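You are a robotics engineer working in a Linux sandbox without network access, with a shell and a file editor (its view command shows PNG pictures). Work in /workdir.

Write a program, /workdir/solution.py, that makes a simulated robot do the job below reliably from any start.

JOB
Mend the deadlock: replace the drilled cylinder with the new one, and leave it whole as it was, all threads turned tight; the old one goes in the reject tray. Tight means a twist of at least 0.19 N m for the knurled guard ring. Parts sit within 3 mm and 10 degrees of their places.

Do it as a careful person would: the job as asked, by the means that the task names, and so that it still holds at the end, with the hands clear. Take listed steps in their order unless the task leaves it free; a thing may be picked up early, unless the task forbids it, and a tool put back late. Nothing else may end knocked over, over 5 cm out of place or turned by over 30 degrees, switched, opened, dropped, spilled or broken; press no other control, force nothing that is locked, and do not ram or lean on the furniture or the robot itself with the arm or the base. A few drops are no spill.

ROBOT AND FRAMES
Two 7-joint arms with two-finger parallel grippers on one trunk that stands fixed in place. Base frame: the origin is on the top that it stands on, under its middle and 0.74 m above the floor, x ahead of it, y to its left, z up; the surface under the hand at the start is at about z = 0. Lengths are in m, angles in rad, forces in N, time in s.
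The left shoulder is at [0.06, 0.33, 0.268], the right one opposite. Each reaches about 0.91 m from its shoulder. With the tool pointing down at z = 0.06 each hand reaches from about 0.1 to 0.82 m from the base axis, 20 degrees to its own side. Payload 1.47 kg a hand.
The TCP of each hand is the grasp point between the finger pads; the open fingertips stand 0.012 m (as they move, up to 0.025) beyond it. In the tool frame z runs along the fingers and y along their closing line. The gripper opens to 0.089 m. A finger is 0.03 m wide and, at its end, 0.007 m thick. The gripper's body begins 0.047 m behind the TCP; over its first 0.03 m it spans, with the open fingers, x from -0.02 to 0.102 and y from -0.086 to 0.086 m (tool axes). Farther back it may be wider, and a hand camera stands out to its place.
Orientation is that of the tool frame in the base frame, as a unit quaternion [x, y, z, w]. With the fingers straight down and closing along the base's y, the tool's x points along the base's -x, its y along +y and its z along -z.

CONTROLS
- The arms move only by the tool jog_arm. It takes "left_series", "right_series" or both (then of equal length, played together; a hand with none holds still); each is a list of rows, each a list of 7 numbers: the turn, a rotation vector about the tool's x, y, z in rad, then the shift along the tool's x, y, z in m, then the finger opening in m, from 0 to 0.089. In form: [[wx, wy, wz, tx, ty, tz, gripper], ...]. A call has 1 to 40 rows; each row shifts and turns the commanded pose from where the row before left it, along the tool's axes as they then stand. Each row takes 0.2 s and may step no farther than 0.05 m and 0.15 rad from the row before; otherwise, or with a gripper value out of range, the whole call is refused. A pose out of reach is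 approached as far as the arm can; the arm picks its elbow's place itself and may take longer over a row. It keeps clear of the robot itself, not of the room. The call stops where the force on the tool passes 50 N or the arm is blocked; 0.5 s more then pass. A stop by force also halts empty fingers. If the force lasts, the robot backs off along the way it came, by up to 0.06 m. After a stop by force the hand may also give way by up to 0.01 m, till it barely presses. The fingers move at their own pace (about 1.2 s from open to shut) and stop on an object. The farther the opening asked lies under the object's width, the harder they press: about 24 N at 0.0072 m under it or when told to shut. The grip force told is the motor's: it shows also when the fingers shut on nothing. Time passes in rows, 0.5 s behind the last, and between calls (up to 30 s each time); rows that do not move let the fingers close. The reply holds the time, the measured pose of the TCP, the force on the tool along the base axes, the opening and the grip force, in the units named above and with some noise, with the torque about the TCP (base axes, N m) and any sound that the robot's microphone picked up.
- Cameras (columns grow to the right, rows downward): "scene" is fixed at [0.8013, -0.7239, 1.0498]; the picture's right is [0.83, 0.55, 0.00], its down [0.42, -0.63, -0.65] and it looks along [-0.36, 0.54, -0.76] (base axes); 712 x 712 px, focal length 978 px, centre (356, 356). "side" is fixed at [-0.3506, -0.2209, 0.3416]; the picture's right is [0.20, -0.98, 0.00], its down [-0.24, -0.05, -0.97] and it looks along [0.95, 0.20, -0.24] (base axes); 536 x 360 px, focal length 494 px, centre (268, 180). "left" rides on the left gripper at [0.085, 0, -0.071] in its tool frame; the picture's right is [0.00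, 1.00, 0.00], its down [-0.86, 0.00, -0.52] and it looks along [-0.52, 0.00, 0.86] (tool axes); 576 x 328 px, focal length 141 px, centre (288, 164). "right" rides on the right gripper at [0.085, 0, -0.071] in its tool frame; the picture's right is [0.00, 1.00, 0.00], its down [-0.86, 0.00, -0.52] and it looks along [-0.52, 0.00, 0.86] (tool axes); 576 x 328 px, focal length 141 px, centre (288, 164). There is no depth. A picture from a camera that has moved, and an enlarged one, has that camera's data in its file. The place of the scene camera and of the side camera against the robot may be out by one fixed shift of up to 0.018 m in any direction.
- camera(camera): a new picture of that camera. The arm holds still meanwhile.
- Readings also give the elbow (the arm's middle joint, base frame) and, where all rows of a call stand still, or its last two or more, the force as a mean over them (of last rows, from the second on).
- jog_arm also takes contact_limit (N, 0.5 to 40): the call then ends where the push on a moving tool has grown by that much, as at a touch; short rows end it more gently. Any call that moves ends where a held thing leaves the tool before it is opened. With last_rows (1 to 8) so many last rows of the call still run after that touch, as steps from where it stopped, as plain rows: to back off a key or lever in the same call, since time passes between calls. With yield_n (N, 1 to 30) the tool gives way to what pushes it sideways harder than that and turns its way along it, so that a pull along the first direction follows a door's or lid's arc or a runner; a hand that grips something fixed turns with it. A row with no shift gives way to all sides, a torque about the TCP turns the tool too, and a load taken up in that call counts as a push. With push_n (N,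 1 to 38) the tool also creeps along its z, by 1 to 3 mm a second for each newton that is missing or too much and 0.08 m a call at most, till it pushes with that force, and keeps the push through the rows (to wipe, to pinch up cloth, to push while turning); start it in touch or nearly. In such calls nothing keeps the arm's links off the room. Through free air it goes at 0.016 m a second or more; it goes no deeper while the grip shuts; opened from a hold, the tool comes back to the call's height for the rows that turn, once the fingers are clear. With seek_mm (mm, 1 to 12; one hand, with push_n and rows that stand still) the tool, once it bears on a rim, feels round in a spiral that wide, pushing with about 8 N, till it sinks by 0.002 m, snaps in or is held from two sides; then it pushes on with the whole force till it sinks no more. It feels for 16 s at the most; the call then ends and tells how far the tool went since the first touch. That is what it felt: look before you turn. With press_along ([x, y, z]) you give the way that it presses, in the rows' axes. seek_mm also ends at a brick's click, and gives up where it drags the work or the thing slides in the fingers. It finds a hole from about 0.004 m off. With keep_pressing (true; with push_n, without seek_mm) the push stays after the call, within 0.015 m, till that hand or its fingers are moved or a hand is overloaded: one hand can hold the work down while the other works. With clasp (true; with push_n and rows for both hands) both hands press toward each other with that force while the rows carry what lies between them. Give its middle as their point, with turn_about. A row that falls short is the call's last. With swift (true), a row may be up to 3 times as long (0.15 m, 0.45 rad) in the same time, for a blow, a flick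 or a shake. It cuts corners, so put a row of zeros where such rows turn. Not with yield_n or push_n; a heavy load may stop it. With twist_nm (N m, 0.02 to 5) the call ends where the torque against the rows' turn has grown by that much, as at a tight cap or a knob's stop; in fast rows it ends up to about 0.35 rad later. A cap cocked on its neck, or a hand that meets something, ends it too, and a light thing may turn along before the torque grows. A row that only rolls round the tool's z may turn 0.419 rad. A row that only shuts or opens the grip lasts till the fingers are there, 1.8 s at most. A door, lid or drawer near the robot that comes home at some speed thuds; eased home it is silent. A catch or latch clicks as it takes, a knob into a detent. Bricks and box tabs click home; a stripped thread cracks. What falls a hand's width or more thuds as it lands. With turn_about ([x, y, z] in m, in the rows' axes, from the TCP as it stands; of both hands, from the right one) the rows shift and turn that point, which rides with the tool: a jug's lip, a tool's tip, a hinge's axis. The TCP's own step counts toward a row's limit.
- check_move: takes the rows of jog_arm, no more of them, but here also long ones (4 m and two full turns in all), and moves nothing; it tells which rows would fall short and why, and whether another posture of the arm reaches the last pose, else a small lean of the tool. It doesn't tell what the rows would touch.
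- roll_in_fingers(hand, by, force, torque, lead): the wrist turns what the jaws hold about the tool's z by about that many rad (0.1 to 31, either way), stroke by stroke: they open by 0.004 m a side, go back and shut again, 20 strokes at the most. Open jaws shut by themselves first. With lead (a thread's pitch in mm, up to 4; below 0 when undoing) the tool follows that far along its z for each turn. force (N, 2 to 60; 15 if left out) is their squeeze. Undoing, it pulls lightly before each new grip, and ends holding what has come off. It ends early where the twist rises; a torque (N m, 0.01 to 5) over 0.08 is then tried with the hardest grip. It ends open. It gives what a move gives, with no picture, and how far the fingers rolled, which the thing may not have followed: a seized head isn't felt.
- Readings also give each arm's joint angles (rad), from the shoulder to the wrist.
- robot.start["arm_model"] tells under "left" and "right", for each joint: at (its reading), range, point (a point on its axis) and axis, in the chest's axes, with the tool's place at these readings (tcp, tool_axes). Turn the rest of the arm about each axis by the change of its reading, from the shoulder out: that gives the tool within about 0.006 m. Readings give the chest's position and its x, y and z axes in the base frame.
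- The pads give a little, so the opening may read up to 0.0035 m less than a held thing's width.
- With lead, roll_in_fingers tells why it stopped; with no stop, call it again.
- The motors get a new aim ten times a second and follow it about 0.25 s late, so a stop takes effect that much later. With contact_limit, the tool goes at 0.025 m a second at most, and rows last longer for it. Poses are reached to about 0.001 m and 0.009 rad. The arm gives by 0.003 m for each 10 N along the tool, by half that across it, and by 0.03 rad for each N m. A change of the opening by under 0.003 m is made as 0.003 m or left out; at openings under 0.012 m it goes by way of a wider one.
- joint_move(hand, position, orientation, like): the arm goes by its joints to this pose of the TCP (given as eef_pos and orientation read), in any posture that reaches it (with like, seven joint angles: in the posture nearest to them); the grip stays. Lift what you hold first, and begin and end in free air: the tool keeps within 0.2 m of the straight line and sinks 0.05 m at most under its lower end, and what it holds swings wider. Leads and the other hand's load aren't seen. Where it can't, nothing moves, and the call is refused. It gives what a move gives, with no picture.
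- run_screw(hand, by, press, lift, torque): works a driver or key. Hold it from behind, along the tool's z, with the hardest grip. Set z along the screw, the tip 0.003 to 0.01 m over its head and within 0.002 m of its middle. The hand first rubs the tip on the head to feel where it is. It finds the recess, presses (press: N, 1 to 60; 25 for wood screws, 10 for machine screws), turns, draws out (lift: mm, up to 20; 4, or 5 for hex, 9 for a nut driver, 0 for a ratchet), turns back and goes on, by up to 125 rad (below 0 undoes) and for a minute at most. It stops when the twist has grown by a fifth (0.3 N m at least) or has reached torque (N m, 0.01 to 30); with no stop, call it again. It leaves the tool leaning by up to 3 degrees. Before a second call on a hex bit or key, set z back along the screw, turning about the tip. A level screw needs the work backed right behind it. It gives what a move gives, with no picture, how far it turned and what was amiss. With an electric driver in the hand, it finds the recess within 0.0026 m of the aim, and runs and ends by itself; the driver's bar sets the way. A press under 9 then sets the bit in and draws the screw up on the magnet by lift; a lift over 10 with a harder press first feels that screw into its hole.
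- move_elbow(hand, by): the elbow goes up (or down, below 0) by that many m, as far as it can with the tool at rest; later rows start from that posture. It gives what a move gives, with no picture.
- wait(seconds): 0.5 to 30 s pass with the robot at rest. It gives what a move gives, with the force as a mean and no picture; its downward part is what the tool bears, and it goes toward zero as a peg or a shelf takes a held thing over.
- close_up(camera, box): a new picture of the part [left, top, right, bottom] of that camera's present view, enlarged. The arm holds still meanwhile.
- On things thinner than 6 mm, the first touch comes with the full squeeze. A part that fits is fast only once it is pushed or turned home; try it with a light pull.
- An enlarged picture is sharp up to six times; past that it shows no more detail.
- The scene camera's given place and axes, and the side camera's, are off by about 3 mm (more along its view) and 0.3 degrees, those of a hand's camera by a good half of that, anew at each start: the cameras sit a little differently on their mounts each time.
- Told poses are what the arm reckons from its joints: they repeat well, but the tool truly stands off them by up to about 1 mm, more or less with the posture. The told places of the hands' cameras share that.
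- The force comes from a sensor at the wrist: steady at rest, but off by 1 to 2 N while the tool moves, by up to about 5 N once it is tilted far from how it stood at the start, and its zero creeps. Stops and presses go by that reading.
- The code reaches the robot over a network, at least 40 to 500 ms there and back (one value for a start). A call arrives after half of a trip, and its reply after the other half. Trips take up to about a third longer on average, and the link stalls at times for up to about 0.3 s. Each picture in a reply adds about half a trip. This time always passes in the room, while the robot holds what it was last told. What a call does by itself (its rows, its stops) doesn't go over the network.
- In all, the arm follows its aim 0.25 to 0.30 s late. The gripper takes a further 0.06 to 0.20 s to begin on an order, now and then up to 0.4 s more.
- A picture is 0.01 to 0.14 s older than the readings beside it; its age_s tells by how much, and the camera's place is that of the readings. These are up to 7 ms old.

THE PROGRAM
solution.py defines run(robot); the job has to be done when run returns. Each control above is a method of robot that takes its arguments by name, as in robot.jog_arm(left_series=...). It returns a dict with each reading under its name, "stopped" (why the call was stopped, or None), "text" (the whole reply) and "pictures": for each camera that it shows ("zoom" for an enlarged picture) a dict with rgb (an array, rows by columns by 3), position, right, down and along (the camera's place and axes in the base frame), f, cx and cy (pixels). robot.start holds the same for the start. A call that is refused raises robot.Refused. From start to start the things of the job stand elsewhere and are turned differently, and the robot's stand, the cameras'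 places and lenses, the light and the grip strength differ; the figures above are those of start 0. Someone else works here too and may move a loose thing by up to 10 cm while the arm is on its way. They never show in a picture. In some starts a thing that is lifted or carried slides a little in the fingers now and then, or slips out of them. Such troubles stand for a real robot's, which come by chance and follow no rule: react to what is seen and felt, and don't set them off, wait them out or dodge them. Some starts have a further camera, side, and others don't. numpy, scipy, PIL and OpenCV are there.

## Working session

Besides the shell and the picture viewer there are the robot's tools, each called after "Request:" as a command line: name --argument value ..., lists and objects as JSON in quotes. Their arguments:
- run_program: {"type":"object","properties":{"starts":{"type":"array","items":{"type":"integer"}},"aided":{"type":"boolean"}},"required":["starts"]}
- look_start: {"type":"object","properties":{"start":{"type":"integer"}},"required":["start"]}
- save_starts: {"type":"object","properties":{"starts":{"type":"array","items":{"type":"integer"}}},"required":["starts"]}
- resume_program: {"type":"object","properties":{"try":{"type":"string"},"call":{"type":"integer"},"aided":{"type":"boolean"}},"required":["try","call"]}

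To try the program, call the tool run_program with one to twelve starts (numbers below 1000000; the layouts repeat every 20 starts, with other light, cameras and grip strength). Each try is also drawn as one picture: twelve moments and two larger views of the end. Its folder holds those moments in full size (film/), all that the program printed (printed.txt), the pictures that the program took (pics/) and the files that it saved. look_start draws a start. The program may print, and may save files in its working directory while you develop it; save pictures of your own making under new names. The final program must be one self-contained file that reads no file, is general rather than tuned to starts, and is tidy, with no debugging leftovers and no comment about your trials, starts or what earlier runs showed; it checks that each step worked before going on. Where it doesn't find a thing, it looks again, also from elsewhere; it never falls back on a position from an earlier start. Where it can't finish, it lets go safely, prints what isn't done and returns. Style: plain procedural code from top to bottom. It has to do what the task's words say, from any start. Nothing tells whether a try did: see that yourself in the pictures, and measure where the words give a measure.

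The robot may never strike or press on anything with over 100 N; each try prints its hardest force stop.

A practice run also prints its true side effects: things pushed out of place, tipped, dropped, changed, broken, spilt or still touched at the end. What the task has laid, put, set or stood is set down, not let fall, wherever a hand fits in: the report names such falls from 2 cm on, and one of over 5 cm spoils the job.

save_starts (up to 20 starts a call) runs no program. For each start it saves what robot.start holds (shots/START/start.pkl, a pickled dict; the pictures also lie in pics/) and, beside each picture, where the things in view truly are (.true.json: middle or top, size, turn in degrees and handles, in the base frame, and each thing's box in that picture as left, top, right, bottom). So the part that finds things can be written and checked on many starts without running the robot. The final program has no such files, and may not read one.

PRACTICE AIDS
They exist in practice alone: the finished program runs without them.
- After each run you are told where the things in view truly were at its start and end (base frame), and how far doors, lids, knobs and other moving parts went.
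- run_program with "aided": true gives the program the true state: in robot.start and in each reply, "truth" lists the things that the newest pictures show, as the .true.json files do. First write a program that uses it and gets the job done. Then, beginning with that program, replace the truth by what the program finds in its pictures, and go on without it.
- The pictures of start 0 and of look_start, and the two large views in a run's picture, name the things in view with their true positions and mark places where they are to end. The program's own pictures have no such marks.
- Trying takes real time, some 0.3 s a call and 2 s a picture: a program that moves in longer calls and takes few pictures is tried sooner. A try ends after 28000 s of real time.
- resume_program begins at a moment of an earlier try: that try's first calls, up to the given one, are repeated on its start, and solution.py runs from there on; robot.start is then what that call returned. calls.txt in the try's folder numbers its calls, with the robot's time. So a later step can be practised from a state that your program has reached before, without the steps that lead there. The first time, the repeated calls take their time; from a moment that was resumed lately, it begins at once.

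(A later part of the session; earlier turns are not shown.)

```bash
cd /workdir; cat src/a_see.py; cat src/z_debug.py; cat build.sh; cat dev/brief.sh; cat dev/x_slip.py
```

```text
"""Mend the deadlock: guard ring and collar off, drilled cylinder into the tray, new one in, all back and tight.

A pose is six numbers: a place and a direction. The direction is the axis of a round part, or the long
side of a flat thing. Things are found by matching their outlines to the edges in the hand camera's pictures.
"""
import itertools
from types import SimpleNamespace

import cv2
import numpy as np
from scipy.spatial.transform import Rotation

UP = np.array([0.0, 0.0, 1.0])
SHOULDERS = {'left': np.array([0.06, 0.33, 0.0]), 'right': np.array([0.06, -0.33, 0.0])}
CASE_TOP, BOSS_TOP, BORE, TRAY_FLOOR = 0.044, 0.053, 0.0152, 0.004
HOVER = 0.115  # height of the empty hand between things
NEAREST = 0.215  # the upright hand comes no nearer to its shoulder's axis
TIGHT = 0.19  # N m
BLOCKED, BEYOND = 40, 1000  # the cost of a pose of the hand that runs into something, and of one that the arm cannot take
WRIST_RANGE = 2.4  # either way from the camera standing on the far side of the hand
LEAN_RANGE = (-0.6, 0.95)  # camera low, camera high

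# Round parts. face, back: rims (radius, height over the middle) seen at each end. seat: height of the middle
# in the lock. depth: from the grasp point to the middle. tips: how far the shut fingers reach past that point.
# gap: the opening of the fingers on their way round it.
RING = SimpleNamespace(name='guard ring', radius=0.028, half=0.0147, seat=0.059, depth=0.0105, tips=0.0216, gap=0.070,
                       face=[(0.013, 0.0147), (0.025, 0.0135)], back=[(0.023, 0.0147), (0.028, 0.0147)])
COLLAR = SimpleNamespace(name='collar', radius=0.020, half=0.0075, seat=0.0605, depth=0.0185, tips=0.0236, gap=0.054,
                         face=[(0.016, 0.0075), (0.0189, 0.0075)], back=[(0.016, 0.0075), (0.0189, 0.0075)])
OLD = SimpleNamespace(name='drilled cylinder', radius=0.0145, half=0.020, seat=0.0504, depth=0.030, tips=0.0247, gap=0.048,
                      face=[(0.0137, 0.020)], back=[(0.0137, 0.020)])
NEW = SimpleNamespace(**{**vars(OLD), 'name': 'new cylinder'})
PARTS = (RING, COLLAR, OLD, NEW)

S = SimpleNamespace()  # the robot, its last reply and what is known of the bench


class Setback(Exception):
    """A step went wrong in a way that another look and another try may mend."""


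class Unfinished(Exception):
    """The job cannot be carried on."""


# ---------------------------------------------------------------- geometry

def unit(angle):
    return np.stack([np.cos(angle), np.sin(angle), 0 * angle], -1)


def bearing(vector):
    return np.arctan2(vector[..., 1], vector[..., 0])


def wrap(angle):
    return (angle + np.pi) % (2 * np.pi) - np.pi


def normal(vector):
    return vector / np.linalg.norm(vector, axis=-1, keepdims=True)


def apart(a, b):
    return np.linalg.norm(a[..., :2] - b[..., :2], axis=-1)


def at(point, height):
    return np.array([point[0], point[1], height])


def local(pose, points):
    """Points in the frame of a flat thing: along its long side, across it and up."""
    return (points[..., :3] - pose[:3]) @ np.stack([pose[3:], np.cross(UP, pose[3:]), UP], 1)


def disc(middle, radius, step):
    ticks = np.arange(-int(radius / step), int(radius / step) + 1) * step
    shifts = np.stack(np.meshgrid(ticks, ticks, [0.0]), -1).reshape(-1, 3)
    return middle[:3] + shifts[np.linalg.norm(shifts, axis=1) <= radius]


def poses_of(places, directions):
    places, directions = np.reshape(places, (-1, 3)), np.reshape(directions, (-1, 3))
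    return np.hstack([np.repeat(places, len(directions), 0), np.tile(directions, (len(places), 1))])


def rectangle(u0, u1, v0, v1, z):
    return [(u0, v0, z), (u1, v0, z), (u1, v1, z), (u0, v1, z), (u0, v0, z)]


def circle(u, v, z, radius):
    return np.array([u, v, z]) + radius * unit(np.linspace(0, 2 * np.pi, 17))


def drawing(name, spacing, *lines):
    """A flat thing, as points with the pieces of line that they stand for."""
    points, pieces = [], []
    for line in lines:
        for a, b in zip(np.array(line)[:-1], np.array(line)[1:]):
            count = int(np.ceil(np.linalg.norm(b - a) / spacing))
            points += [a + (b - a) * (k + 0.5) / count for k in range(count)]
            pieces += [(b - a) / count] * count
    return SimpleNamespace(name=name, points=np.array(points), pieces=np.array(pieces))


# The case is drawn about its boss, whose notch points to its right; the keyed face is drawn the same way round.
CASE = drawing('lock', 0.015, rectangle(-0.075, 0.095, -0.065, 0.065, CASE_TOP),
               rectangle(0.039, 0.087, -0.056, -0.030, CASE_TOP), circle(0, 0, 0.0725, 0.0255), circle(0, 0, 0.0737, 0.013))
TRAY = drawing('reject tray', 0.012, rectangle(-0.065, 0.065, -0.055, 0.055, 0.03), rectangle(-0.062, 0.062, -0.052, 0.052, 0.03))
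LEAFLET = drawing('leaflet', 0.02, [(-0.21, 0.149, 0.265), (-0.21, 0, 0), (0.21, 0, 0), (0.21, 0.149, 0.265)])
KEYWAY = np.array([(0.0002, -0.0012, 0), (-0.0005, -0.0042, 0), (0.0007, -0.0068, 0), (0.0001, -0.0098, 0)])
KEY_FACE = drawing('keyway', 0.001, KEYWAY - [0.0005, 0, 0], KEYWAY + [0.0005, 0, 0], circle(0, -0.004, 0, 0.0066))


# ---------------------------------------------------------------- matching outlines to pictures

def project(view, points):
    d = points - view.position
    scale = view.f / np.maximum(d @ view.along, 1e-3)
    return np.stack([view.cx + scale * (d @ view.right), view.cy + scale * (d @ view.down)], -1) - 0.5


def sample(image, pixels):
    """The image at these pixels, and zero outside it."""
    flat = np.clip(pixels, -9, 9999).reshape(-1, 2).astype(np.float32)
    rows = np.resize(flat, (len(flat) // 1000 + 1, 1000, 2))
    found = cv2.remap(image, rows, None, cv2.INTER_LINEAR).reshape((-1,) + image.shape[2:])
    return found[:len(flat)].reshape(pixels.shape[:-1] + image.shape[2:])


def make_view(picture):
    """A picture with its camera, its colours as logarithms, and its thinned edges as doubled-angle vectors."""
    view = SimpleNamespace(**{key: np.array(picture[key], float) for key in ('position', 'right', 'down', 'along', 'f', 'cx', 'cy')})
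    view.colour = cv2.GaussianBlur(np.log(np.asarray(picture['rgb'], np.float32) + 20), (0, 0), 1.1)
    gx, gy = cv2.Sobel(view.colour, -1, 1, 0), cv2.Sobel(view.colour, -1, 0, 1)
    doubled = np.dstack([(gx * gx - gy * gy).sum(2), 2 * (gx * gy).sum(2)])
    power = np.linalg.norm(doubled, axis=2)
    across = unit(bearing(doubled) / 2)[..., :2]
    grid = np.indices(power.shape)[::-1].transpose(1, 2, 0)
    crest = (power >= sample(power, grid + across)) & (power > sample(power, grid - across))
    view.edges = (doubled * (crest / (power + 0.03 + 8 * np.median(power)))[..., None]).astype(np.float32)
    view.widened = {}
    return view


def widened_edges(view, pixels):
    level = round(2 * np.log2(max(pixels, 1.0)))
    if level not in view.widened:
        sigma = 2 ** (level / 2)
        wide = cv2.GaussianBlur(view.edges, (0, 0), sigma) * (2.5 * sigma)
        view.widened[level] = wide / np.maximum(np.linalg.norm(wide, axis=2, keepdims=True), 1)
    return view.widened[level]


def outline(thing, poses, eye):
    """Points on the edges of a thing in each pose as seen from the eye, and the piece of edge at each."""
    middle, axis = poses[:, None, :3], normal(poses[:, None, 3:])
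    if thing not in PARTS:
        axes = np.concatenate([axis, np.cross(UP, axis), UP + 0 * axis], 1)
        return middle + thing.points @ axes, thing.pieces @ axes
    rise = ((eye - middle) * axis).sum(-1, keepdims=True)
    front = eye - middle - rise * axis
    graze = np.arccos(np.minimum(thing.radius / np.linalg.norm(front, axis=-1, keepdims=True), 1))
    front, axis = normal(front), axis * np.sign(rise)
    side = np.cross(axis, front)
    whole = np.linspace(0, 2 * np.pi, 28, endpoint=False)[None, :, None]
    arcs = [(np.where(rise > 0, face[0], back[0]), np.where(rise > 0, face[1], back[1]), whole)
            for face, back in zip(thing.face, thing.back)]
    in_boss = (apart(middle, S.lock)[..., None] < 0.008) & (thing.radius < BORE)
    foot = np.maximum(0.0008 - thing.half, in_boss * BOSS_TOP - middle[..., 2:])
    arcs.append((thing.radius, foot, graze * np.linspace(-0.9, 0.9, 10)[:, None]))
    points, pieces = [], []
    for radius, height, angle in arcs:
        points.append(middle + height * axis + radius * (np.cos(angle) * front + np.sin(angle) * side))
        pieces.append(radius * (angle[:, 1:2] - angle[:, :1]) * (np.cos(angle) * side - np.sin(angle) * front))
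    heights = foot + (thing.half - foot) * np.linspace(0.1, 0.8, 6)[:, None]
    for sign in (-1, 1):
        points.append(middle + heights * axis + thing.radius * (np.cos(graze) * front + sign * np.sin(graze) * side))
        pieces.append(0.14 * (thing.half - foot) * axis + 0 * heights)
    return np.concatenate(points, 1), np.concatenate(pieces, 1)


def match(thing, poses, views, slack):
    """For each pose, the share of the outline that has an edge of the same direction within the slack."""
    total = 0
    for view in views:
        points, pieces = outline(thing, poses, view.position)
        pixels = project(view, points)
        dx, dy = np.moveaxis(project(view, points + 0.01 * pieces) - pixels, -1, 0)
        length = np.hypot(dx, dy) + 1e-9
        distance = np.linalg.norm(poses[:, :3].mean(0) - view.position)
        edge = sample(widened_edges(view, slack * view.f / distance), pixels)
        agreement = (edge[..., 0] * (dy * dy - dx * dx) - edge[..., 1] * 2 * dx * dy) / length ** 2
        weight = np.linalg.norm(pieces, axis=-1)
        total = total + (np.maximum(agreement, 0) * weight).sum(1) / weight.sum(1)
    return total / len(views)


def refine(thing, pose, views, freedom, step, slack):
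    """Climbs from a pose to the best match nearby; freedom(pose) lists the ways in which it may change."""
    while step > slack / 3:
        for _ in range(6):
            ways = np.array(freedom(pose))
            trials = pose + step * np.array(list(itertools.product((0, -1, 1), repeat=len(ways)))) @ ways
            scores = match(thing, trials, views, max(step, slack))
            best = np.argmax(scores)
            pose = np.r_[trials[best, :3], normal(trials[best, 3:])]
            if best == 0:
                break
        step /= 1.6
    return pose, scores[best]


def fit(thing, poses, views, freedom, step, slack, tries=4, credit=lambda thing, pose: 1):
    """The best pose and its score, refined from the most promising of the given poses, which lie a step apart."""
    if not len(poses):
        return None, 0.0
    scores = np.concatenate([match(thing, poses[k:k + 2000], views, step) for k in range(0, len(poses), 2000)])
    results = []
    while len(results) < tries and scores.max() >= 0:
        best = poses[np.argmax(scores)]
        pose, score = refine(thing, best, views, freedom, max(0.7 * step, slack), slack)
        results.append((pose, score * credit(thing, pose)))
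        scores[(np.linalg.norm(poses[:, :3] - best[:3], axis=1) < 2.1 * step) & (poses[:, 3:] @ best[3:] > 0.8)] = -1
    return max(results, key=lambda result: result[1])


def shift(direction):
    return np.r_[direction, 0, 0, 0]


def sliding(pose):
    return [shift([1, 0, 0]), shift([0, 1, 0])]


def turning(size):
    """Freedom of a flat thing of about this size."""
    return lambda pose: sliding(pose) + [np.r_[0, 0, 0, np.cross(UP, pose[3:]) / size]]


def standing(view):
    """Freedom of an upright part whose height is in doubt, as seen in one view."""
    return lambda pose: sliding(pose) + [shift(2 * normal(pose[:3] - view.position))]


def tumbling(pose):
    first = normal(np.cross(pose[3:], np.eye(3)[np.argmin(np.abs(pose[3:]))]))
    return sliding(pose) + [shift(UP), np.r_[0, 0, 0, 60 * first], np.r_[0, 0, 0, 60 * np.cross(pose[3:], first)]]


def yellowness(views, points):
    """How yellow these points look, on average over the views that show them."""
    red, green, blue = np.moveaxis(np.array([sample(view.colour, project(view, points)) for view in views]), -1, 0)
    shown = blue > 2.9
    return (np.minimum(red - blue, 2.5 * (green - blue)) * shown).sum(0) / np.maximum(shown.sum(0), 1)


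def red_patches(views):
    """Places where the views agree on a crimson patch of the case's size, the likeliest first."""
    step = 0.005
    grid = np.stack(np.meshgrid(np.arange(-0.1, 0.85, step), np.arange(-0.8, 0.8, step), [CASE_TOP]), -1)[:, :, 0]
    votes = 0
    for view in views:
        red, green, blue = np.moveaxis(view.colour, 2, 0)
        purple = red + blue - 2 * green
        crimson = np.clip((purple - np.median(purple) - 0.28) / 0.2, 0, 1) * (red - green > 0.25) * (red > blue)
        flat = sample(crimson.astype(np.float32), project(view, grid))
        votes = votes + np.maximum(cv2.GaussianBlur(flat, (0, 0), 0.06 / step) - cv2.GaussianBlur(flat, (0, 0), 0.14 / step), 0)
    places = []
    while votes.max() > 0.08:
        places.append(at(grid[np.unravel_index(np.argmax(votes), votes.shape)], 0))
        votes[apart(grid, places[-1]) < 0.15] = 0
    return places


# ================= development tail
import pickle, time, sys, traceback
np.set_printoptions(precision=1, suppress=True, linewidth=200)
_LOG = []; _T = {}
_NAMES = {'guard ring': 'knurled guard ring', 'collar': 'hardened steel collar'}
def _mm(p): return np.round(np.asarray(p)[:3] * 1000, 1)
def _say(*a): print('%6.1f' % S.reply['time_s'], *a)
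class _Robot:
    def __init__(s, r): s.r = r; s.start = r.start; s.Refused = r.Refused; s.note(r.start)
    def note(s, r):
        for t in r.get('truth') or []: _T[t['name']] = t
    def __getattr__(s, n):
        f = getattr(s.r, n)
        def g(**k):
            r = f(**k); s.note(r)
            if n == 'jog_arm':
                h = S.hand; o = {a: b for a, b in k.items() if not a.endswith('series')}
                extra = [l for l in r['text'].split('\n') if not l.startswith(('left', 'right', 'chest', 'time_s', 'stops so far', 'mean force'))]
                if o or extra or len(k[h + '_series']) == 1 or _VERBOSE:
                    print('%6.1f' % r['time_s'], ' jog', h[0], len(k[h + '_series']), o or '', _mm(r[h + '_eef_pos']), 'F', r[h + '_ft_force'], 'Tz', r[h + '_wrist_torque'][2], 'w', r[h + '_grip_width'], r[h + '_gripper_force'], 'q', r[h + '_joint angles'][4:], ' | '.join(extra).split('; the commanded')[0][:260])
            elif n in ('move_elbow', 'joint_move'): print('%6.1f' % r['time_s'], ' ', n, k, r[S.hand + '_elbow'], r['stopped'])
            return r
        return g
_VERBOSE = False
_make_view = make_view
def make_view(picture):
    v = _make_view(picture); v.rgb = picture['rgb']; return v
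_fit = fit
def fit(thing, poses, *rest):
    views = rest[0]
    t = time.time(); pose, score = _fit(thing, poses, *rest)
    who = sys._getframe(1).f_code.co_name
    tr = _T.get(_NAMES.get(thing.name, thing.name)) if thing.name != 'keyway' else _T.get('new cylinder')
    e = ''
    if tr and pose is not None and 'centre' in tr:
        c = np.array(tr['centre'], float)
        if 'cyl' in tr['name'] and tr['tilt'] < 5: c -= 0.0015 * unit(np.radians(tr['yaw'] - 90.0))
        e = 'ERR %s yaw %s tilt %s' % (_mm(pose[:3] - c), tr['yaw'], tr['tilt'])
    if who != '<genexpr>':
        _say('  fit', who, thing.name, 's=%.2f' % score, None if pose is None else '%s dir %.1f tilt %.1f' % (_mm(pose), np.degrees(bearing(pose[3:])), np.degrees(np.arccos(np.clip(pose[5], -1, 1)))), e, 'n=%d %.1fs' % (len(poses), time.time() - t))
        _LOG.append(dict(who=who, name=thing.name, pose=None if pose is None else pose.copy(), score=score, truth=dict(_T), t=S.reply['time_s'], tool=tool(), hold=getattr(S, 'hold', None), state={k: getattr(S, k, None) for k in ('lock', 'tray', 'leaflet', 'bench_tint', 'hand')}, where=dict(S.where),
                         views=[{k: getattr(v, k) for k in ('position', 'right', 'down', 'along', 'f', 'cx', 'cy', 'rgb')} for v in views]))
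    return pose, score
def _wrap(name, show=lambda r: r):
    f = globals()[name]
    def g(*a):
        if name in ('bring', 'pick', 'insert', 'set_down', 'screw_down', 'look_around'): _say(name.upper(), *[getattr(x, 'name', _mm(x) if isinstance(x, np.ndarray) else x) for x in a])
        r = f(*a)
        if show: _say('  ', name, show(r))
        return r
    globals()[name] = g
for _n in ('bring', 'pick', 'insert', 'set_down', 'screw_down', 'look_around'): _wrap(_n, None)
for _n in ('plan_grip', 'plan_release'): _wrap(_n, lambda r: '%s wrist %.2f lean %.2f' % (_mm(r[0]), wrap(r[1] - heading(r[0])), r[2]) + (' cost %.0f' % r[3] if len(r) > 3 else ''))
_wrap('calibrate', lambda r: '%s %.2f cam %s tint %.2f' % (_mm(S.lock), np.degrees(bearing(S.lock[3:])), _mm(S.camera_error), S.bench_tint))
_wrap('check_hold', lambda r: 'news %.1f hold %s tilt %.1f' % (r * 1000, _mm(S.hold), np.degrees(held_tilt())))
_rc = right_colour
def right_colour(part, pose, views):
    r = _rc(part, pose, views)
    if part in (OLD, NEW): _say('   colour', part.name, '%.2f' % brassiness(part, pose, views), r)
    return r
_run = run
def run(robot):
    out = sys.stdout; sys.stdout = open('log.txt', 'w')
    try: _run(_Robot(robot))
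    except Exception: traceback.print_exc(file=sys.stdout); print('CRASH', file=out)
    finally:
        sys.stdout.close(); sys.stdout = out; pickle.dump(_LOG, open('log.pkl', 'wb'))
        for l in [l for l in open('log.txt') if 'FAILED' in l or 'not done' in l or 'mended' in l][-2:]: print(l[:150], end='')
#!/bin/sh
cd /workdir
if [ "$1" = final ]; then cat src/a_see.py src/b_act.py > solution.py; else cat src/a_see.py src/b_act.py src/z_debug.py $2 > solution.py; fi
python -c "import solution" && wc -l solution.py
#!/bin/sh
# brief.sh run from to
f=/workdir/runs/$1/log.txt; [ -f $f ] || f=/workdir/runs/$1/printed.txt
awk -v a=${2:-0} -v b=${3:-9999} '{t=$1+0} (t>=a&&t<=b&&t>0)||(on&&t==0){on=1;print;next} {on=0}' $f | grep -v "${4:-check_hold\|keyway_turn\|colour\| jog . 1  \|BRING\|LOOK_AR}" | sed 's/stopped in row.*as was asked/touch/; s/ n=[0-9]* .*//; s/  */ /g' | cut -c1-190


# ================= scenario: the real job, with the fingers opened at random moments of a carry
_jog = jog; _rng = None; _n = [0]
def jog(rows, **options):
    global _rng
    if _rng is None: _rng = np.random.default_rng(int(abs(S.robot.start['left_eef_pos'][0] * 1e4 + S.robot.start['right_eef_pos'][1] * 3e4)) + _SALT)
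    if S.held and not options and len(rows) > 5 and _n[0] < _MOST and _rng.random() < _RATE[S.held.name] and sys._getframe(2).f_code.co_name == 'travel' and S.held in PARTS:
        part = S.held; k = int(_rng.integers(1, len(rows) - 1)); _n[0] += 1
        full = [[float(x) for x in r] + [S.gap if i < k else 2 * part.radius + 0.012] for i, r in enumerate(rows[:k + 3])][:40]
        S.reply = S.robot.jog_arm(**{S.hand + '_series': full})
        if not gripping(part):
            let_go_of(part); _say('DROP', part.name, _mm(local(S.lock, S.where[part.name])))
            raise Setback(f'the {part.name} was let slip')
        return None
    return _jog(rows, **options)
_bring = bring
def bring(part, goal):
    t0 = S.reply['time_s']; _bring(part, goal); _say('READY', part.name, goal, 'after %.0f s' % (S.reply['time_s'] - t0))
_SALT = 1; _MOST = 6; _RATE = {'guard ring': .35, 'collar': .35, 'drilled cylinder': .6, 'new cylinder': .5}
```

```bash
cd /workdir; dev/brief.sh 015_start38 0 125; echo ......; dev/brief.sh 015_start38 280 330; cat /tmp/t3.py; python /tmp/t3.py 015_start38 015_start33
```

```text
 17.9 fit find_lock lock s=0.68 [250.6 249.9 0. ] dir -90.0 tilt 90.0 
 17.9 fit find_leaflet leaflet s=0.46 [401.8 152. 0. ] dir -72.2 tilt 90.0 ERR [ -90.2 -31. -133. ] yaw -73.0 tilt 0
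 17.9 fit spot_tray reject tray s=0.54 [246.2 447.1 0. ] dir 89.8 tilt 90.0 ERR [ 1.2 -2.9 -15. ] yaw -90.0 tilt 0
 17.9 fit spot_part new cylinder s=0.61 [242.5 43.9 27.3] dir 122.0 tilt 3.4 ERR [1. 3.8 7.3] yaw 85.0 tilt 0
 27.2 fit calibrate guard ring s=0.71 [251.4 250.2 59.4] dir 0.0 tilt 0.0 ERR [1.4 0.2 0.4] yaw -90.0 tilt 0
 31.4 fit calibrate guard ring s=0.70 [248.8 250.4 59.2] dir 0.0 tilt 0.0 ERR [-1.2 0.4 0.2] yaw -90.0 tilt 0
 35.4 fit calibrate guard ring s=0.67 [250. 247.9 59.1] dir 0.0 tilt 0.0 ERR [-0. -2.1 0.1] yaw -90.0 tilt 0
 35.4 calibrate [250.1 249.5 0. ] -89.98 cam [1.5 0.3 0.2] tint 0.15
 35.4 plan_grip [242.5 43.9 57.3] wrist 2.10 lean 0.00 cost 0
 38.9 fit glance new cylinder s=0.77 [241.2 39.7 19.8] dir 0.0 tilt 0.0 ERR [-0.3 -0.5 -0.2] yaw 85.0 tilt 0
 38.9 plan_grip [250.1 249.5 77.1] wrist 2.10 lean 0.00 cost 0
 41.0 fit glance guard ring s=0.67 [249.8 249.7 58.9] dir 0.0 tilt 0.0 ERR [-0.2 -0.3 -0.1] yaw -90.0 tilt 0
 41.0 PICK guard ring bench
 46.8 jog l 9 {'contact_limit': 8} [250.1 249.4 73.3] F [0.0, 0.1, -0.2] Tz 0.01 w 0.0721 0.0 q [-0.965, 1.098, -1.742] 
 54.5 jog l 1 {'contact_limit': 8} [250.4 249.4 74.1] F [0.7, 0.1, 0.2] Tz -0.04 w 0.0547 28.4 q [-0.056, 0.749, 2.442] touch
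 59.9 jog l 1 {'contact_limit': 8} [250.1 249.1 72.9] F [0.3, 0.1, 0.1] Tz 0.0 w 0.0717 0.0 q [-0.967, 1.091, -1.74] 
 67.7 jog l 1 {'contact_limit': 8} [249.8 250.2 73.9] F [0.7, -0.3, 0.4] Tz 0.03 w 0.0547 27.6 q [-0.035, 0.75, 2.431] touch
 72.9 jog l 1 {'contact_limit': 8} [249.6 249.3 73.5] F [0.0, -0.1, 0.0] Tz 0.0 w 0.0717 0.0 q [-0.965, 1.098, -1.744] 
 80.7 jog l 1 {'contact_limit': 8} [250. 250.2 74.4] F [-1.3, -0.1, 1.0] Tz 0.03 w 0.0547 28.3 q [-0.019, 0.752, 2.417] touch
 85.9 jog l 1 {'contact_limit': 8} [249.9 249.9 73. ] F [-0.3, 0.5, -0.1] Tz 0.01 w 0.0717 0.0 q [-0.956, 1.087, -1.754] 
 93.6 jog l 1 {'contact_limit': 8} [249.9 250.3 78.6] F [0.4, -0.3, -2.0] Tz 0.02 w 0.0547 27.7 q [-0.031, 0.777, 2.433] 
 95.5 jog l 2 {'contact_limit': 20} [249.6 250.4 112.5] F [0.2, 0.0, -2.2] Tz 0.0 w 0.0547 27.8 q [-0.021, 0.96, 2.426] 
 95.5 SET_DOWN guard ring bench
 95.5 plan_release [375.1 449.5 25.2] wrist 2.20 lean 0.01
 102.2 jog l 10 {'contact_limit': 3} [375.1 448.7 25. ] F [0.0, -0.2, -2.4] Tz 0.01 w 0.0547 27.7 q [0.017, 0.4, 2.189] touch
 105.0 plan_grip [374.6 448.1 25.2] wrist 2.20 lean 0.00 cost 0
 105.9 fit glance guard ring s=0.59 [375.7 448.1 14.8] dir 0.0 tilt 0.0 ERR [-0.3 -0.9 -0.2] yaw -48.0 tilt 0
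 105.9 READY guard ring bench after 67 s
 105.9 plan_grip [250.1 249.5 79.1] wrist 2.20 lean 0.00 cost 2
 109.0 fit glance collar s=0.65 [250. 249.1 60.2] dir 0.0 tilt 0.0 ERR [-0. -0.9 -0.8] yaw -90.0 tilt 0
 109.0 PICK collar bench
 109.0 plan_grip [250. 249.1 79.1] wrist 2.20 lean 0.00 cost 2
 113.8 jog l 8 {'contact_limit': 6} [250.2 248.8 79.2] F [0.0, -0.1, 0.0] Tz 0.0 w 0.0541 0.0 q [0.005, 0.777, 2.199] 
 116.9 jog l 2 {'contact_limit': 20} [249.8 249.2 113.5] F [0.1, -0.3, -0.7] Tz 0.0 w 0.0384 27.3 q [-0.012, 0.96, 2.21] 
 116.9 SET_DOWN collar bench
 116.9 plan_release [174.9 74.4 26.2] wrist 1.80 lean -0.01
 122.9 jog l 10 {'contact_limit': 3} [175.1 74.4 25.9] F [-0.3, 0.4, 0.8] Tz 0.02 w 0.0384 27.3 q [0.077, 0.36, 1.738] touch
......
 281.9 jog l 18 {'contact_limit': 6} [249.2 119.7 25.3] F [0.3, 0.4, 0.5] Tz 0.02 w 0.0541 0.1 q [0.103, 0.36, -0.672] 
 284.4 INSERT collar
 290.5 jog l 6 {'contact_limit': 5} [249.1 250.1 78.1] F [0.3, 0.0, 0.9] Tz 0.01 w 0.0391 27.7 q [0.241, 0.789, -0.042] touch
 292.7 plan_grip [249.9 249.5 79.1] wrist 0.10 lean 0.00 cost 2
 294.1 fit glance collar s=0.58 [250. 249.6 60.2] dir 0.0 tilt 0.0 ERR [-0. -0.4 -0.8] yaw -82.0 tilt 0
 294.1 READY collar lock after 55 s
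 294.1 plan_grip [375.8 448.1 25.2] wrist 0.80 lean 0.00 cost 0
 297.4 fit glance guard ring s=0.63 [375.6 447.6 14.4] dir 0.0 tilt 0.0 ERR [-0.4 -1.4 -0.6] yaw -48.0 tilt 0
 297.4 PICK guard ring lock
 297.4 plan_grip [375.7 447.8 25.2] wrist 0.80 lean 0.00 cost 0
 303.6 jog l 19 {'contact_limit': 6} [376.8 448.8 26.2] F [0.0, 0.0, 0.1] Tz 0.01 w 0.0704 0.0 q [-0.007, 0.393, 0.81] 
 306.2 INSERT guard ring
 313.0 jog l 8 {'contact_limit': 5} [250.9 249.6 79.1] F [0.2, 0.1, -1.9] Tz 0.02 w 0.0564 28.4 q [0.368, 0.812, 0.555] touch
 318.9 jog l 10 {'push_n': 10, 'seek_mm': 3} [250.2 249.8 74.7] F [1.0, -0.2, -2.7] Tz -0.06 w 0.0561 28.4 q [0.372, 0.784, 0.56] the left tool went since the first touch: [-0.0012, 0.0007, 
 321.3 plan_grip [250. 249.6 77.1] wrist 0.80 lean 0.00 cost 0
 322.6 fit glance guard ring s=0.70 [250. 249.5 63.3] dir 0.0 tilt 0.0 ERR [-0. -0.5 0.3] yaw -89.0 tilt 0
 322.6 READY guard ring lock after 28 s
 322.6 SCREW_DOWN
 327.4 jog l 9 {'contact_limit': 8} [249.7 249.8 73. ] F [0.1, 0.3, 0.1] Tz 0.01 w 0.0717 0.1 q [0.429, 0.794, 2.122] 
import sys; sys.path.insert(0,'/workdir/dev')
import lv, numpy as np
for run in sys.argv[1:]:
    L=lv.load(run); last={}
    for e in L:
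        for n in ('reject tray','leaflet'):
            t=e['truth'].get(n)
            if t:
                c=(tuple(t['centre']),t['yaw'])
                if n in last and last[n][0]!=c: print(run,n,'moved between',last[n][1],e['t'],last[n][0],c)
                last[n]=(c,e['t'])
015_start38 leaflet moved between 41.0 98.7 ((0.492, 0.183, 0.133), -73.0) ((0.507, 0.188, 0.133), -77.0)
015_start38 leaflet moved between 297.4 309.2 ((0.507, 0.188, 0.133), -77.0) ((0.502, 0.114, 0.133), -69.0)
015_start33 leaflet moved between 41.6 106.2 ((0.478, 0.072, 0.133), -76.0) ((0.495, 0.079, 0.133), -81.0)
015_start33 reject tray moved between 158.6 167.4 ((0.245, 0.35, 0.015), -90.0) ((0.246, 0.35, 0.015), -90.0)
015_start33 leaflet moved between 259.7 273.1 ((0.495, 0.079, 0.133), -81.0) ((0.497, 0.071, 0.133), -80.0)
```

```bash
cd /workdir; dev/brief.sh 015_start33 0 125; echo ......; dev/brief.sh 015_start33 255 290; ls runs/015_start33 runs/015_start33/film; head -c 1500 runs/015_start33/calls.txt
```

```text
 16.2 fit find_lock lock s=0.66 [249.9 149.2 0. ] dir -90.0 tilt 90.0 
 16.2 fit find_leaflet leaflet s=0.48 [385.5 49.1 0. ] dir -77.1 tilt 90.0 ERR [ -92.5 -22.9 -133. ] yaw -76.0 tilt 0
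 16.2 fit spot_tray reject tray s=0.56 [245.8 347.8 0. ] dir 90.6 tilt 90.0 ERR [ 0.8 -2.2 -15. ] yaw -90.0 tilt 0
 16.2 fit spot_part new cylinder s=0.58 [182.8 -35.9 27.1] dir 43.7 tilt 2.3 ERR [0.4 1.2 7.1] yaw -95.0 tilt 0
 25.9 fit calibrate guard ring s=0.72 [250.1 148.8 61.9] dir 0.0 tilt 0.0 ERR [ 0.1 -1.2 2.9] yaw -90.0 tilt 0
 30.3 fit calibrate guard ring s=0.67 [250.4 150.1 61.8] dir 0.0 tilt 0.0 ERR [0.4 0.1 2.8] yaw -90.0 tilt 0
 35.0 fit calibrate guard ring s=0.69 [249.3 149.5 61.8] dir 0.0 tilt 0.0 ERR [-0.7 -0.5 2.8] yaw -90.0 tilt 0
 35.0 calibrate [249.9 149.5 0. ] -90.01 cam [0. 0.7 2.8] tint 0.15
 35.0 plan_grip [182.8 -35.9 57.1] wrist 2.10 lean 0.00 cost 0
 38.8 fit glance new cylinder s=0.70 [181.3 -37.8 19.4] dir 0.0 tilt 0.0 ERR [-1.1 -0.7 -0.6] yaw -95.0 tilt 0
 38.8 plan_grip [249.9 149.5 77.1] wrist 2.10 lean 0.00 cost 0
 41.6 fit glance guard ring s=0.70 [250.1 149.6 59.3] dir 0.0 tilt 0.0 ERR [ 0.1 -0.4 0.3] yaw -90.0 tilt 0
 41.6 PICK guard ring bench
 48.9 jog l 9 {'contact_limit': 8} [249.7 149.1 73.3] F [-0.3, -0.2, 0.4] Tz 0.0 w 0.072 0.1 q [-0.52, 0.686, -2.032] 
 57.4 jog l 1 {'contact_limit': 8} [250.1 150.3 75. ] F [4.2, 4.4, 0.8] Tz -0.02 w 0.0563 27.9 q [0.199, 0.632, 2.279] touch
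 63.6 jog l 1 {'contact_limit': 8} [249.8 149.4 73.4] F [-0.4, 0.1, 0.6] Tz -0.01 w 0.072 0.1 q [-0.518, 0.689, -2.032] 
 72.1 jog l 1 {'contact_limit': 8} [250.4 150. 74.4] F [1.9, 0.4, 0.4] Tz -0.02 w 0.056 27.7 q [0.222, 0.63, 2.257] touch
 77.9 jog l 1 {'contact_limit': 8} [250.5 149.4 73.9] F [-0.5, -0.6, 0.4] Tz 0.0 w 0.0717 0.1 q [-0.499, 0.681, -2.044] 
 86.8 jog l 1 {'contact_limit': 8} [250.6 150. 74.9] F [-0.2, -0.9, 0.8] Tz 0.03 w 0.0547 28.2 q [0.229, 0.634, 2.255] touch
 92.5 jog l 1 {'contact_limit': 8} [250. 149.3 72.4] F [-0.3, 0.0, 0.1] Tz -0.01 w 0.0723 0.1 q [-0.497, 0.672, -2.046] 
 100.9 jog l 1 {'contact_limit': 8} [250.1 150.2 77.6] F [0.8, 1.4, -2.1] Tz 0.01 w 0.0547 28.0 q [0.223, 0.651, 2.248] 
 103.0 jog l 2 {'contact_limit': 20} [249.7 149.3 113.4] F [-0.5, -0.5, -1.8] Tz -0.01 w 0.0547 27.8 q [0.222, 0.815, 2.239] 
 103.0 SET_DOWN guard ring bench
 103.0 plan_release [374.9 324.5 25.2] wrist 2.20 lean 0.01
 110.3 jog l 11 {'contact_limit': 3} [375.1 323.9 25.3] F [-0.7, -0.6, -1.7] Tz -0.01 w 0.0547 27.6 q [-0.009, 0.377, 2.211] touch
 113.5 plan_grip [375. 322.9 25.2] wrist 2.20 lean 0.00 cost 0
 115.2 fit glance guard ring s=0.60 [375.5 322.8 15.1] dir 0.0 tilt 0.0 ERR [ 0.5 -0.2 0.1] yaw -40.0 tilt 0
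 115.2 READY guard ring bench after 76 s
 115.2 plan_grip [249.9 149.5 79.1] wrist 2.20 lean 0.00 cost 2
 118.1 fit glance collar s=0.74 [249.8 148.4 61. ] dir 0.0 tilt 0.0 ERR [-0.2 -0.6 -0. ] yaw -90.0 tilt 0
 118.1 PICK collar bench
 118.1 plan_grip [249.8 148.4 79.5] wrist 2.20 lean 0.00 cost 2
 122.7 jog l 8 {'contact_limit': 6} [249.2 148.4 79.5] F [-0.2, -0.3, 0.1] Tz -0.01 w 0.0541 0.0 q [0.232, 0.653, 2.042] 
......
 255.7 fit glance collar s=0.75 [250. 148.3 60.6] dir 0.0 tilt 0.0 ERR [-0. -0.7 -0.4] yaw -92.0 tilt 0
 255.7 READY collar lock after 24 s
 255.7 plan_grip [375.6 322.7 25.2] wrist 2.00 lean 0.00 cost 0
 259.7 fit glance guard ring s=0.64 [375.7 322.8 14.9] dir 0.0 tilt 0.0 ERR [ 0.7 -0.2 -0.1] yaw -40.0 tilt 0
 259.7 PICK guard ring lock
 259.7 plan_grip [375.7 322.7 25.2] wrist 2.00 lean 0.00 cost 0
 267.4 jog l 19 {'contact_limit': 6} [374.8 323.1 26. ] F [-0.6, -0.3, 0.0] Tz 0.01 w 0.0694 0.1 q [0.023, 0.375, 1.981] 
 270.2 INSERT guard ring
 277.7 jog l 8 {'contact_limit': 5} [250.4 149.9 75. ] F [-0.4, -0.8, -1.7] Tz -0.02 w 0.0563 28.1 q [0.354, 0.649, 1.738] touch
 280.5 plan_grip [250.3 149.5 77.1] wrist 2.00 lean 0.00 cost 0
 282.2 fit glance guard ring s=0.72 [249.8 149.4 63.5] dir 0.0 tilt 0.0 ERR [-0.2 -0.6 0.5] yaw -83.0 tilt 0
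 282.2 READY guard ring lock after 26 s
 282.2 SCREW_DOWN
 286.7 jog l 9 {'contact_limit': 8} [250.1 149.5 73.8] F [-0.5, -0.5, 0.5] Tz 0.01 w 0.072 0.0 q [0.436, 0.661, 2.091] 
runs/015_start33:
calls.txt
film
film.png
log.pkl
log.txt
pics
printed.txt
solution.py

runs/015_start33/film:
00_0s.png
01_26s.png
02_49s.png
03_77s.png
04_100s.png
05_120s.png
06_145s.png
07_173s.png
08_210s.png
09_263s.png
10_313s.png
11_368s.png
1 3.9 s jog_arm
2 7.3 s jog_arm
3 7.6 s camera
4 11.6 s jog_arm
5 11.9 s camera
6 16.2 s jog_arm
7 16.4 s camera
8 25.9 s jog_arm
9 26.2 s close_up
10 30.3 s jog_arm
11 30.6 s close_up
12 35.0 s jog_arm
13 35.4 s close_up
14 38.8 s jog_arm
15 39.1 s close_up
16 41.6 s jog_arm
17 41.9 s close_up
18 45.5 s jog_arm
19 48.9 s jog_arm
20 50.5 s jog_arm
21 56.1 s jog_arm
22 57.4 s jog_arm
23 59.2 s jog_arm
24 62.6 s jog_arm
25 63.6 s jog_arm
26 65.2 s jog_arm
27 70.9 s jog_arm
28 72.1 s jog_arm
29 73.5 s jog_arm
30 76.9 s jog_arm
31 77.9 s jog_arm
32 79.9 s jog_arm
33 85.5 s jog_arm
34 86.8 s jog_arm
35 88.2 s jog_arm
36 91.6 s jog_arm
37 92.5 s jog_arm
38 94.2 s jog_arm
39 99.8 s jog_arm
40 100.9 s jog_arm
41 103.0 s jog_arm
42 106.2 s jog_arm
43 106.5 s close_up
44 110.3 s jog_arm
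45 111.7 s jog_arm
46 113.5 s jog_arm
47 115.2 s jog_arm
48 115.6 s close_up
49 118.1 s jog_arm
50 118.4 s close_up
51 120.2 s jog_arm
52 122.7 s jog_arm
53 124.3 s jog_arm
54 126.5 s jog_arm
55 129.6 s jog_arm
56 129.9 s close_up
57 133.9 s jog_arm
58 135.3 s jog_arm
59 137.2 s jog_arm
60 139.1 s jog_arm
61 140.6 s jog_arm
62 142.1 s jog_arm
63 142.4 s close_up
64 145.3 s jog_arm
65 145.6 s close_up
66 147.6 s jog_arm
67 149.8 s jog_arm
68 151.4 s jog_arm
69 153.8 s jog_arm
70 158.6 s jog_arm
71 158.9 s camera
72 159.7 s close_up
73 163.3 s jog_arm
74 164.7 s jog_arm
75 166.2 s jog_arm
76 167.4 s jog_arm
77 167.8 s close_up
78 168.5 s camera
79 173.3 s jog_arm
80 173.6 s close_up
81 176.6 s jog_arm
82 
```

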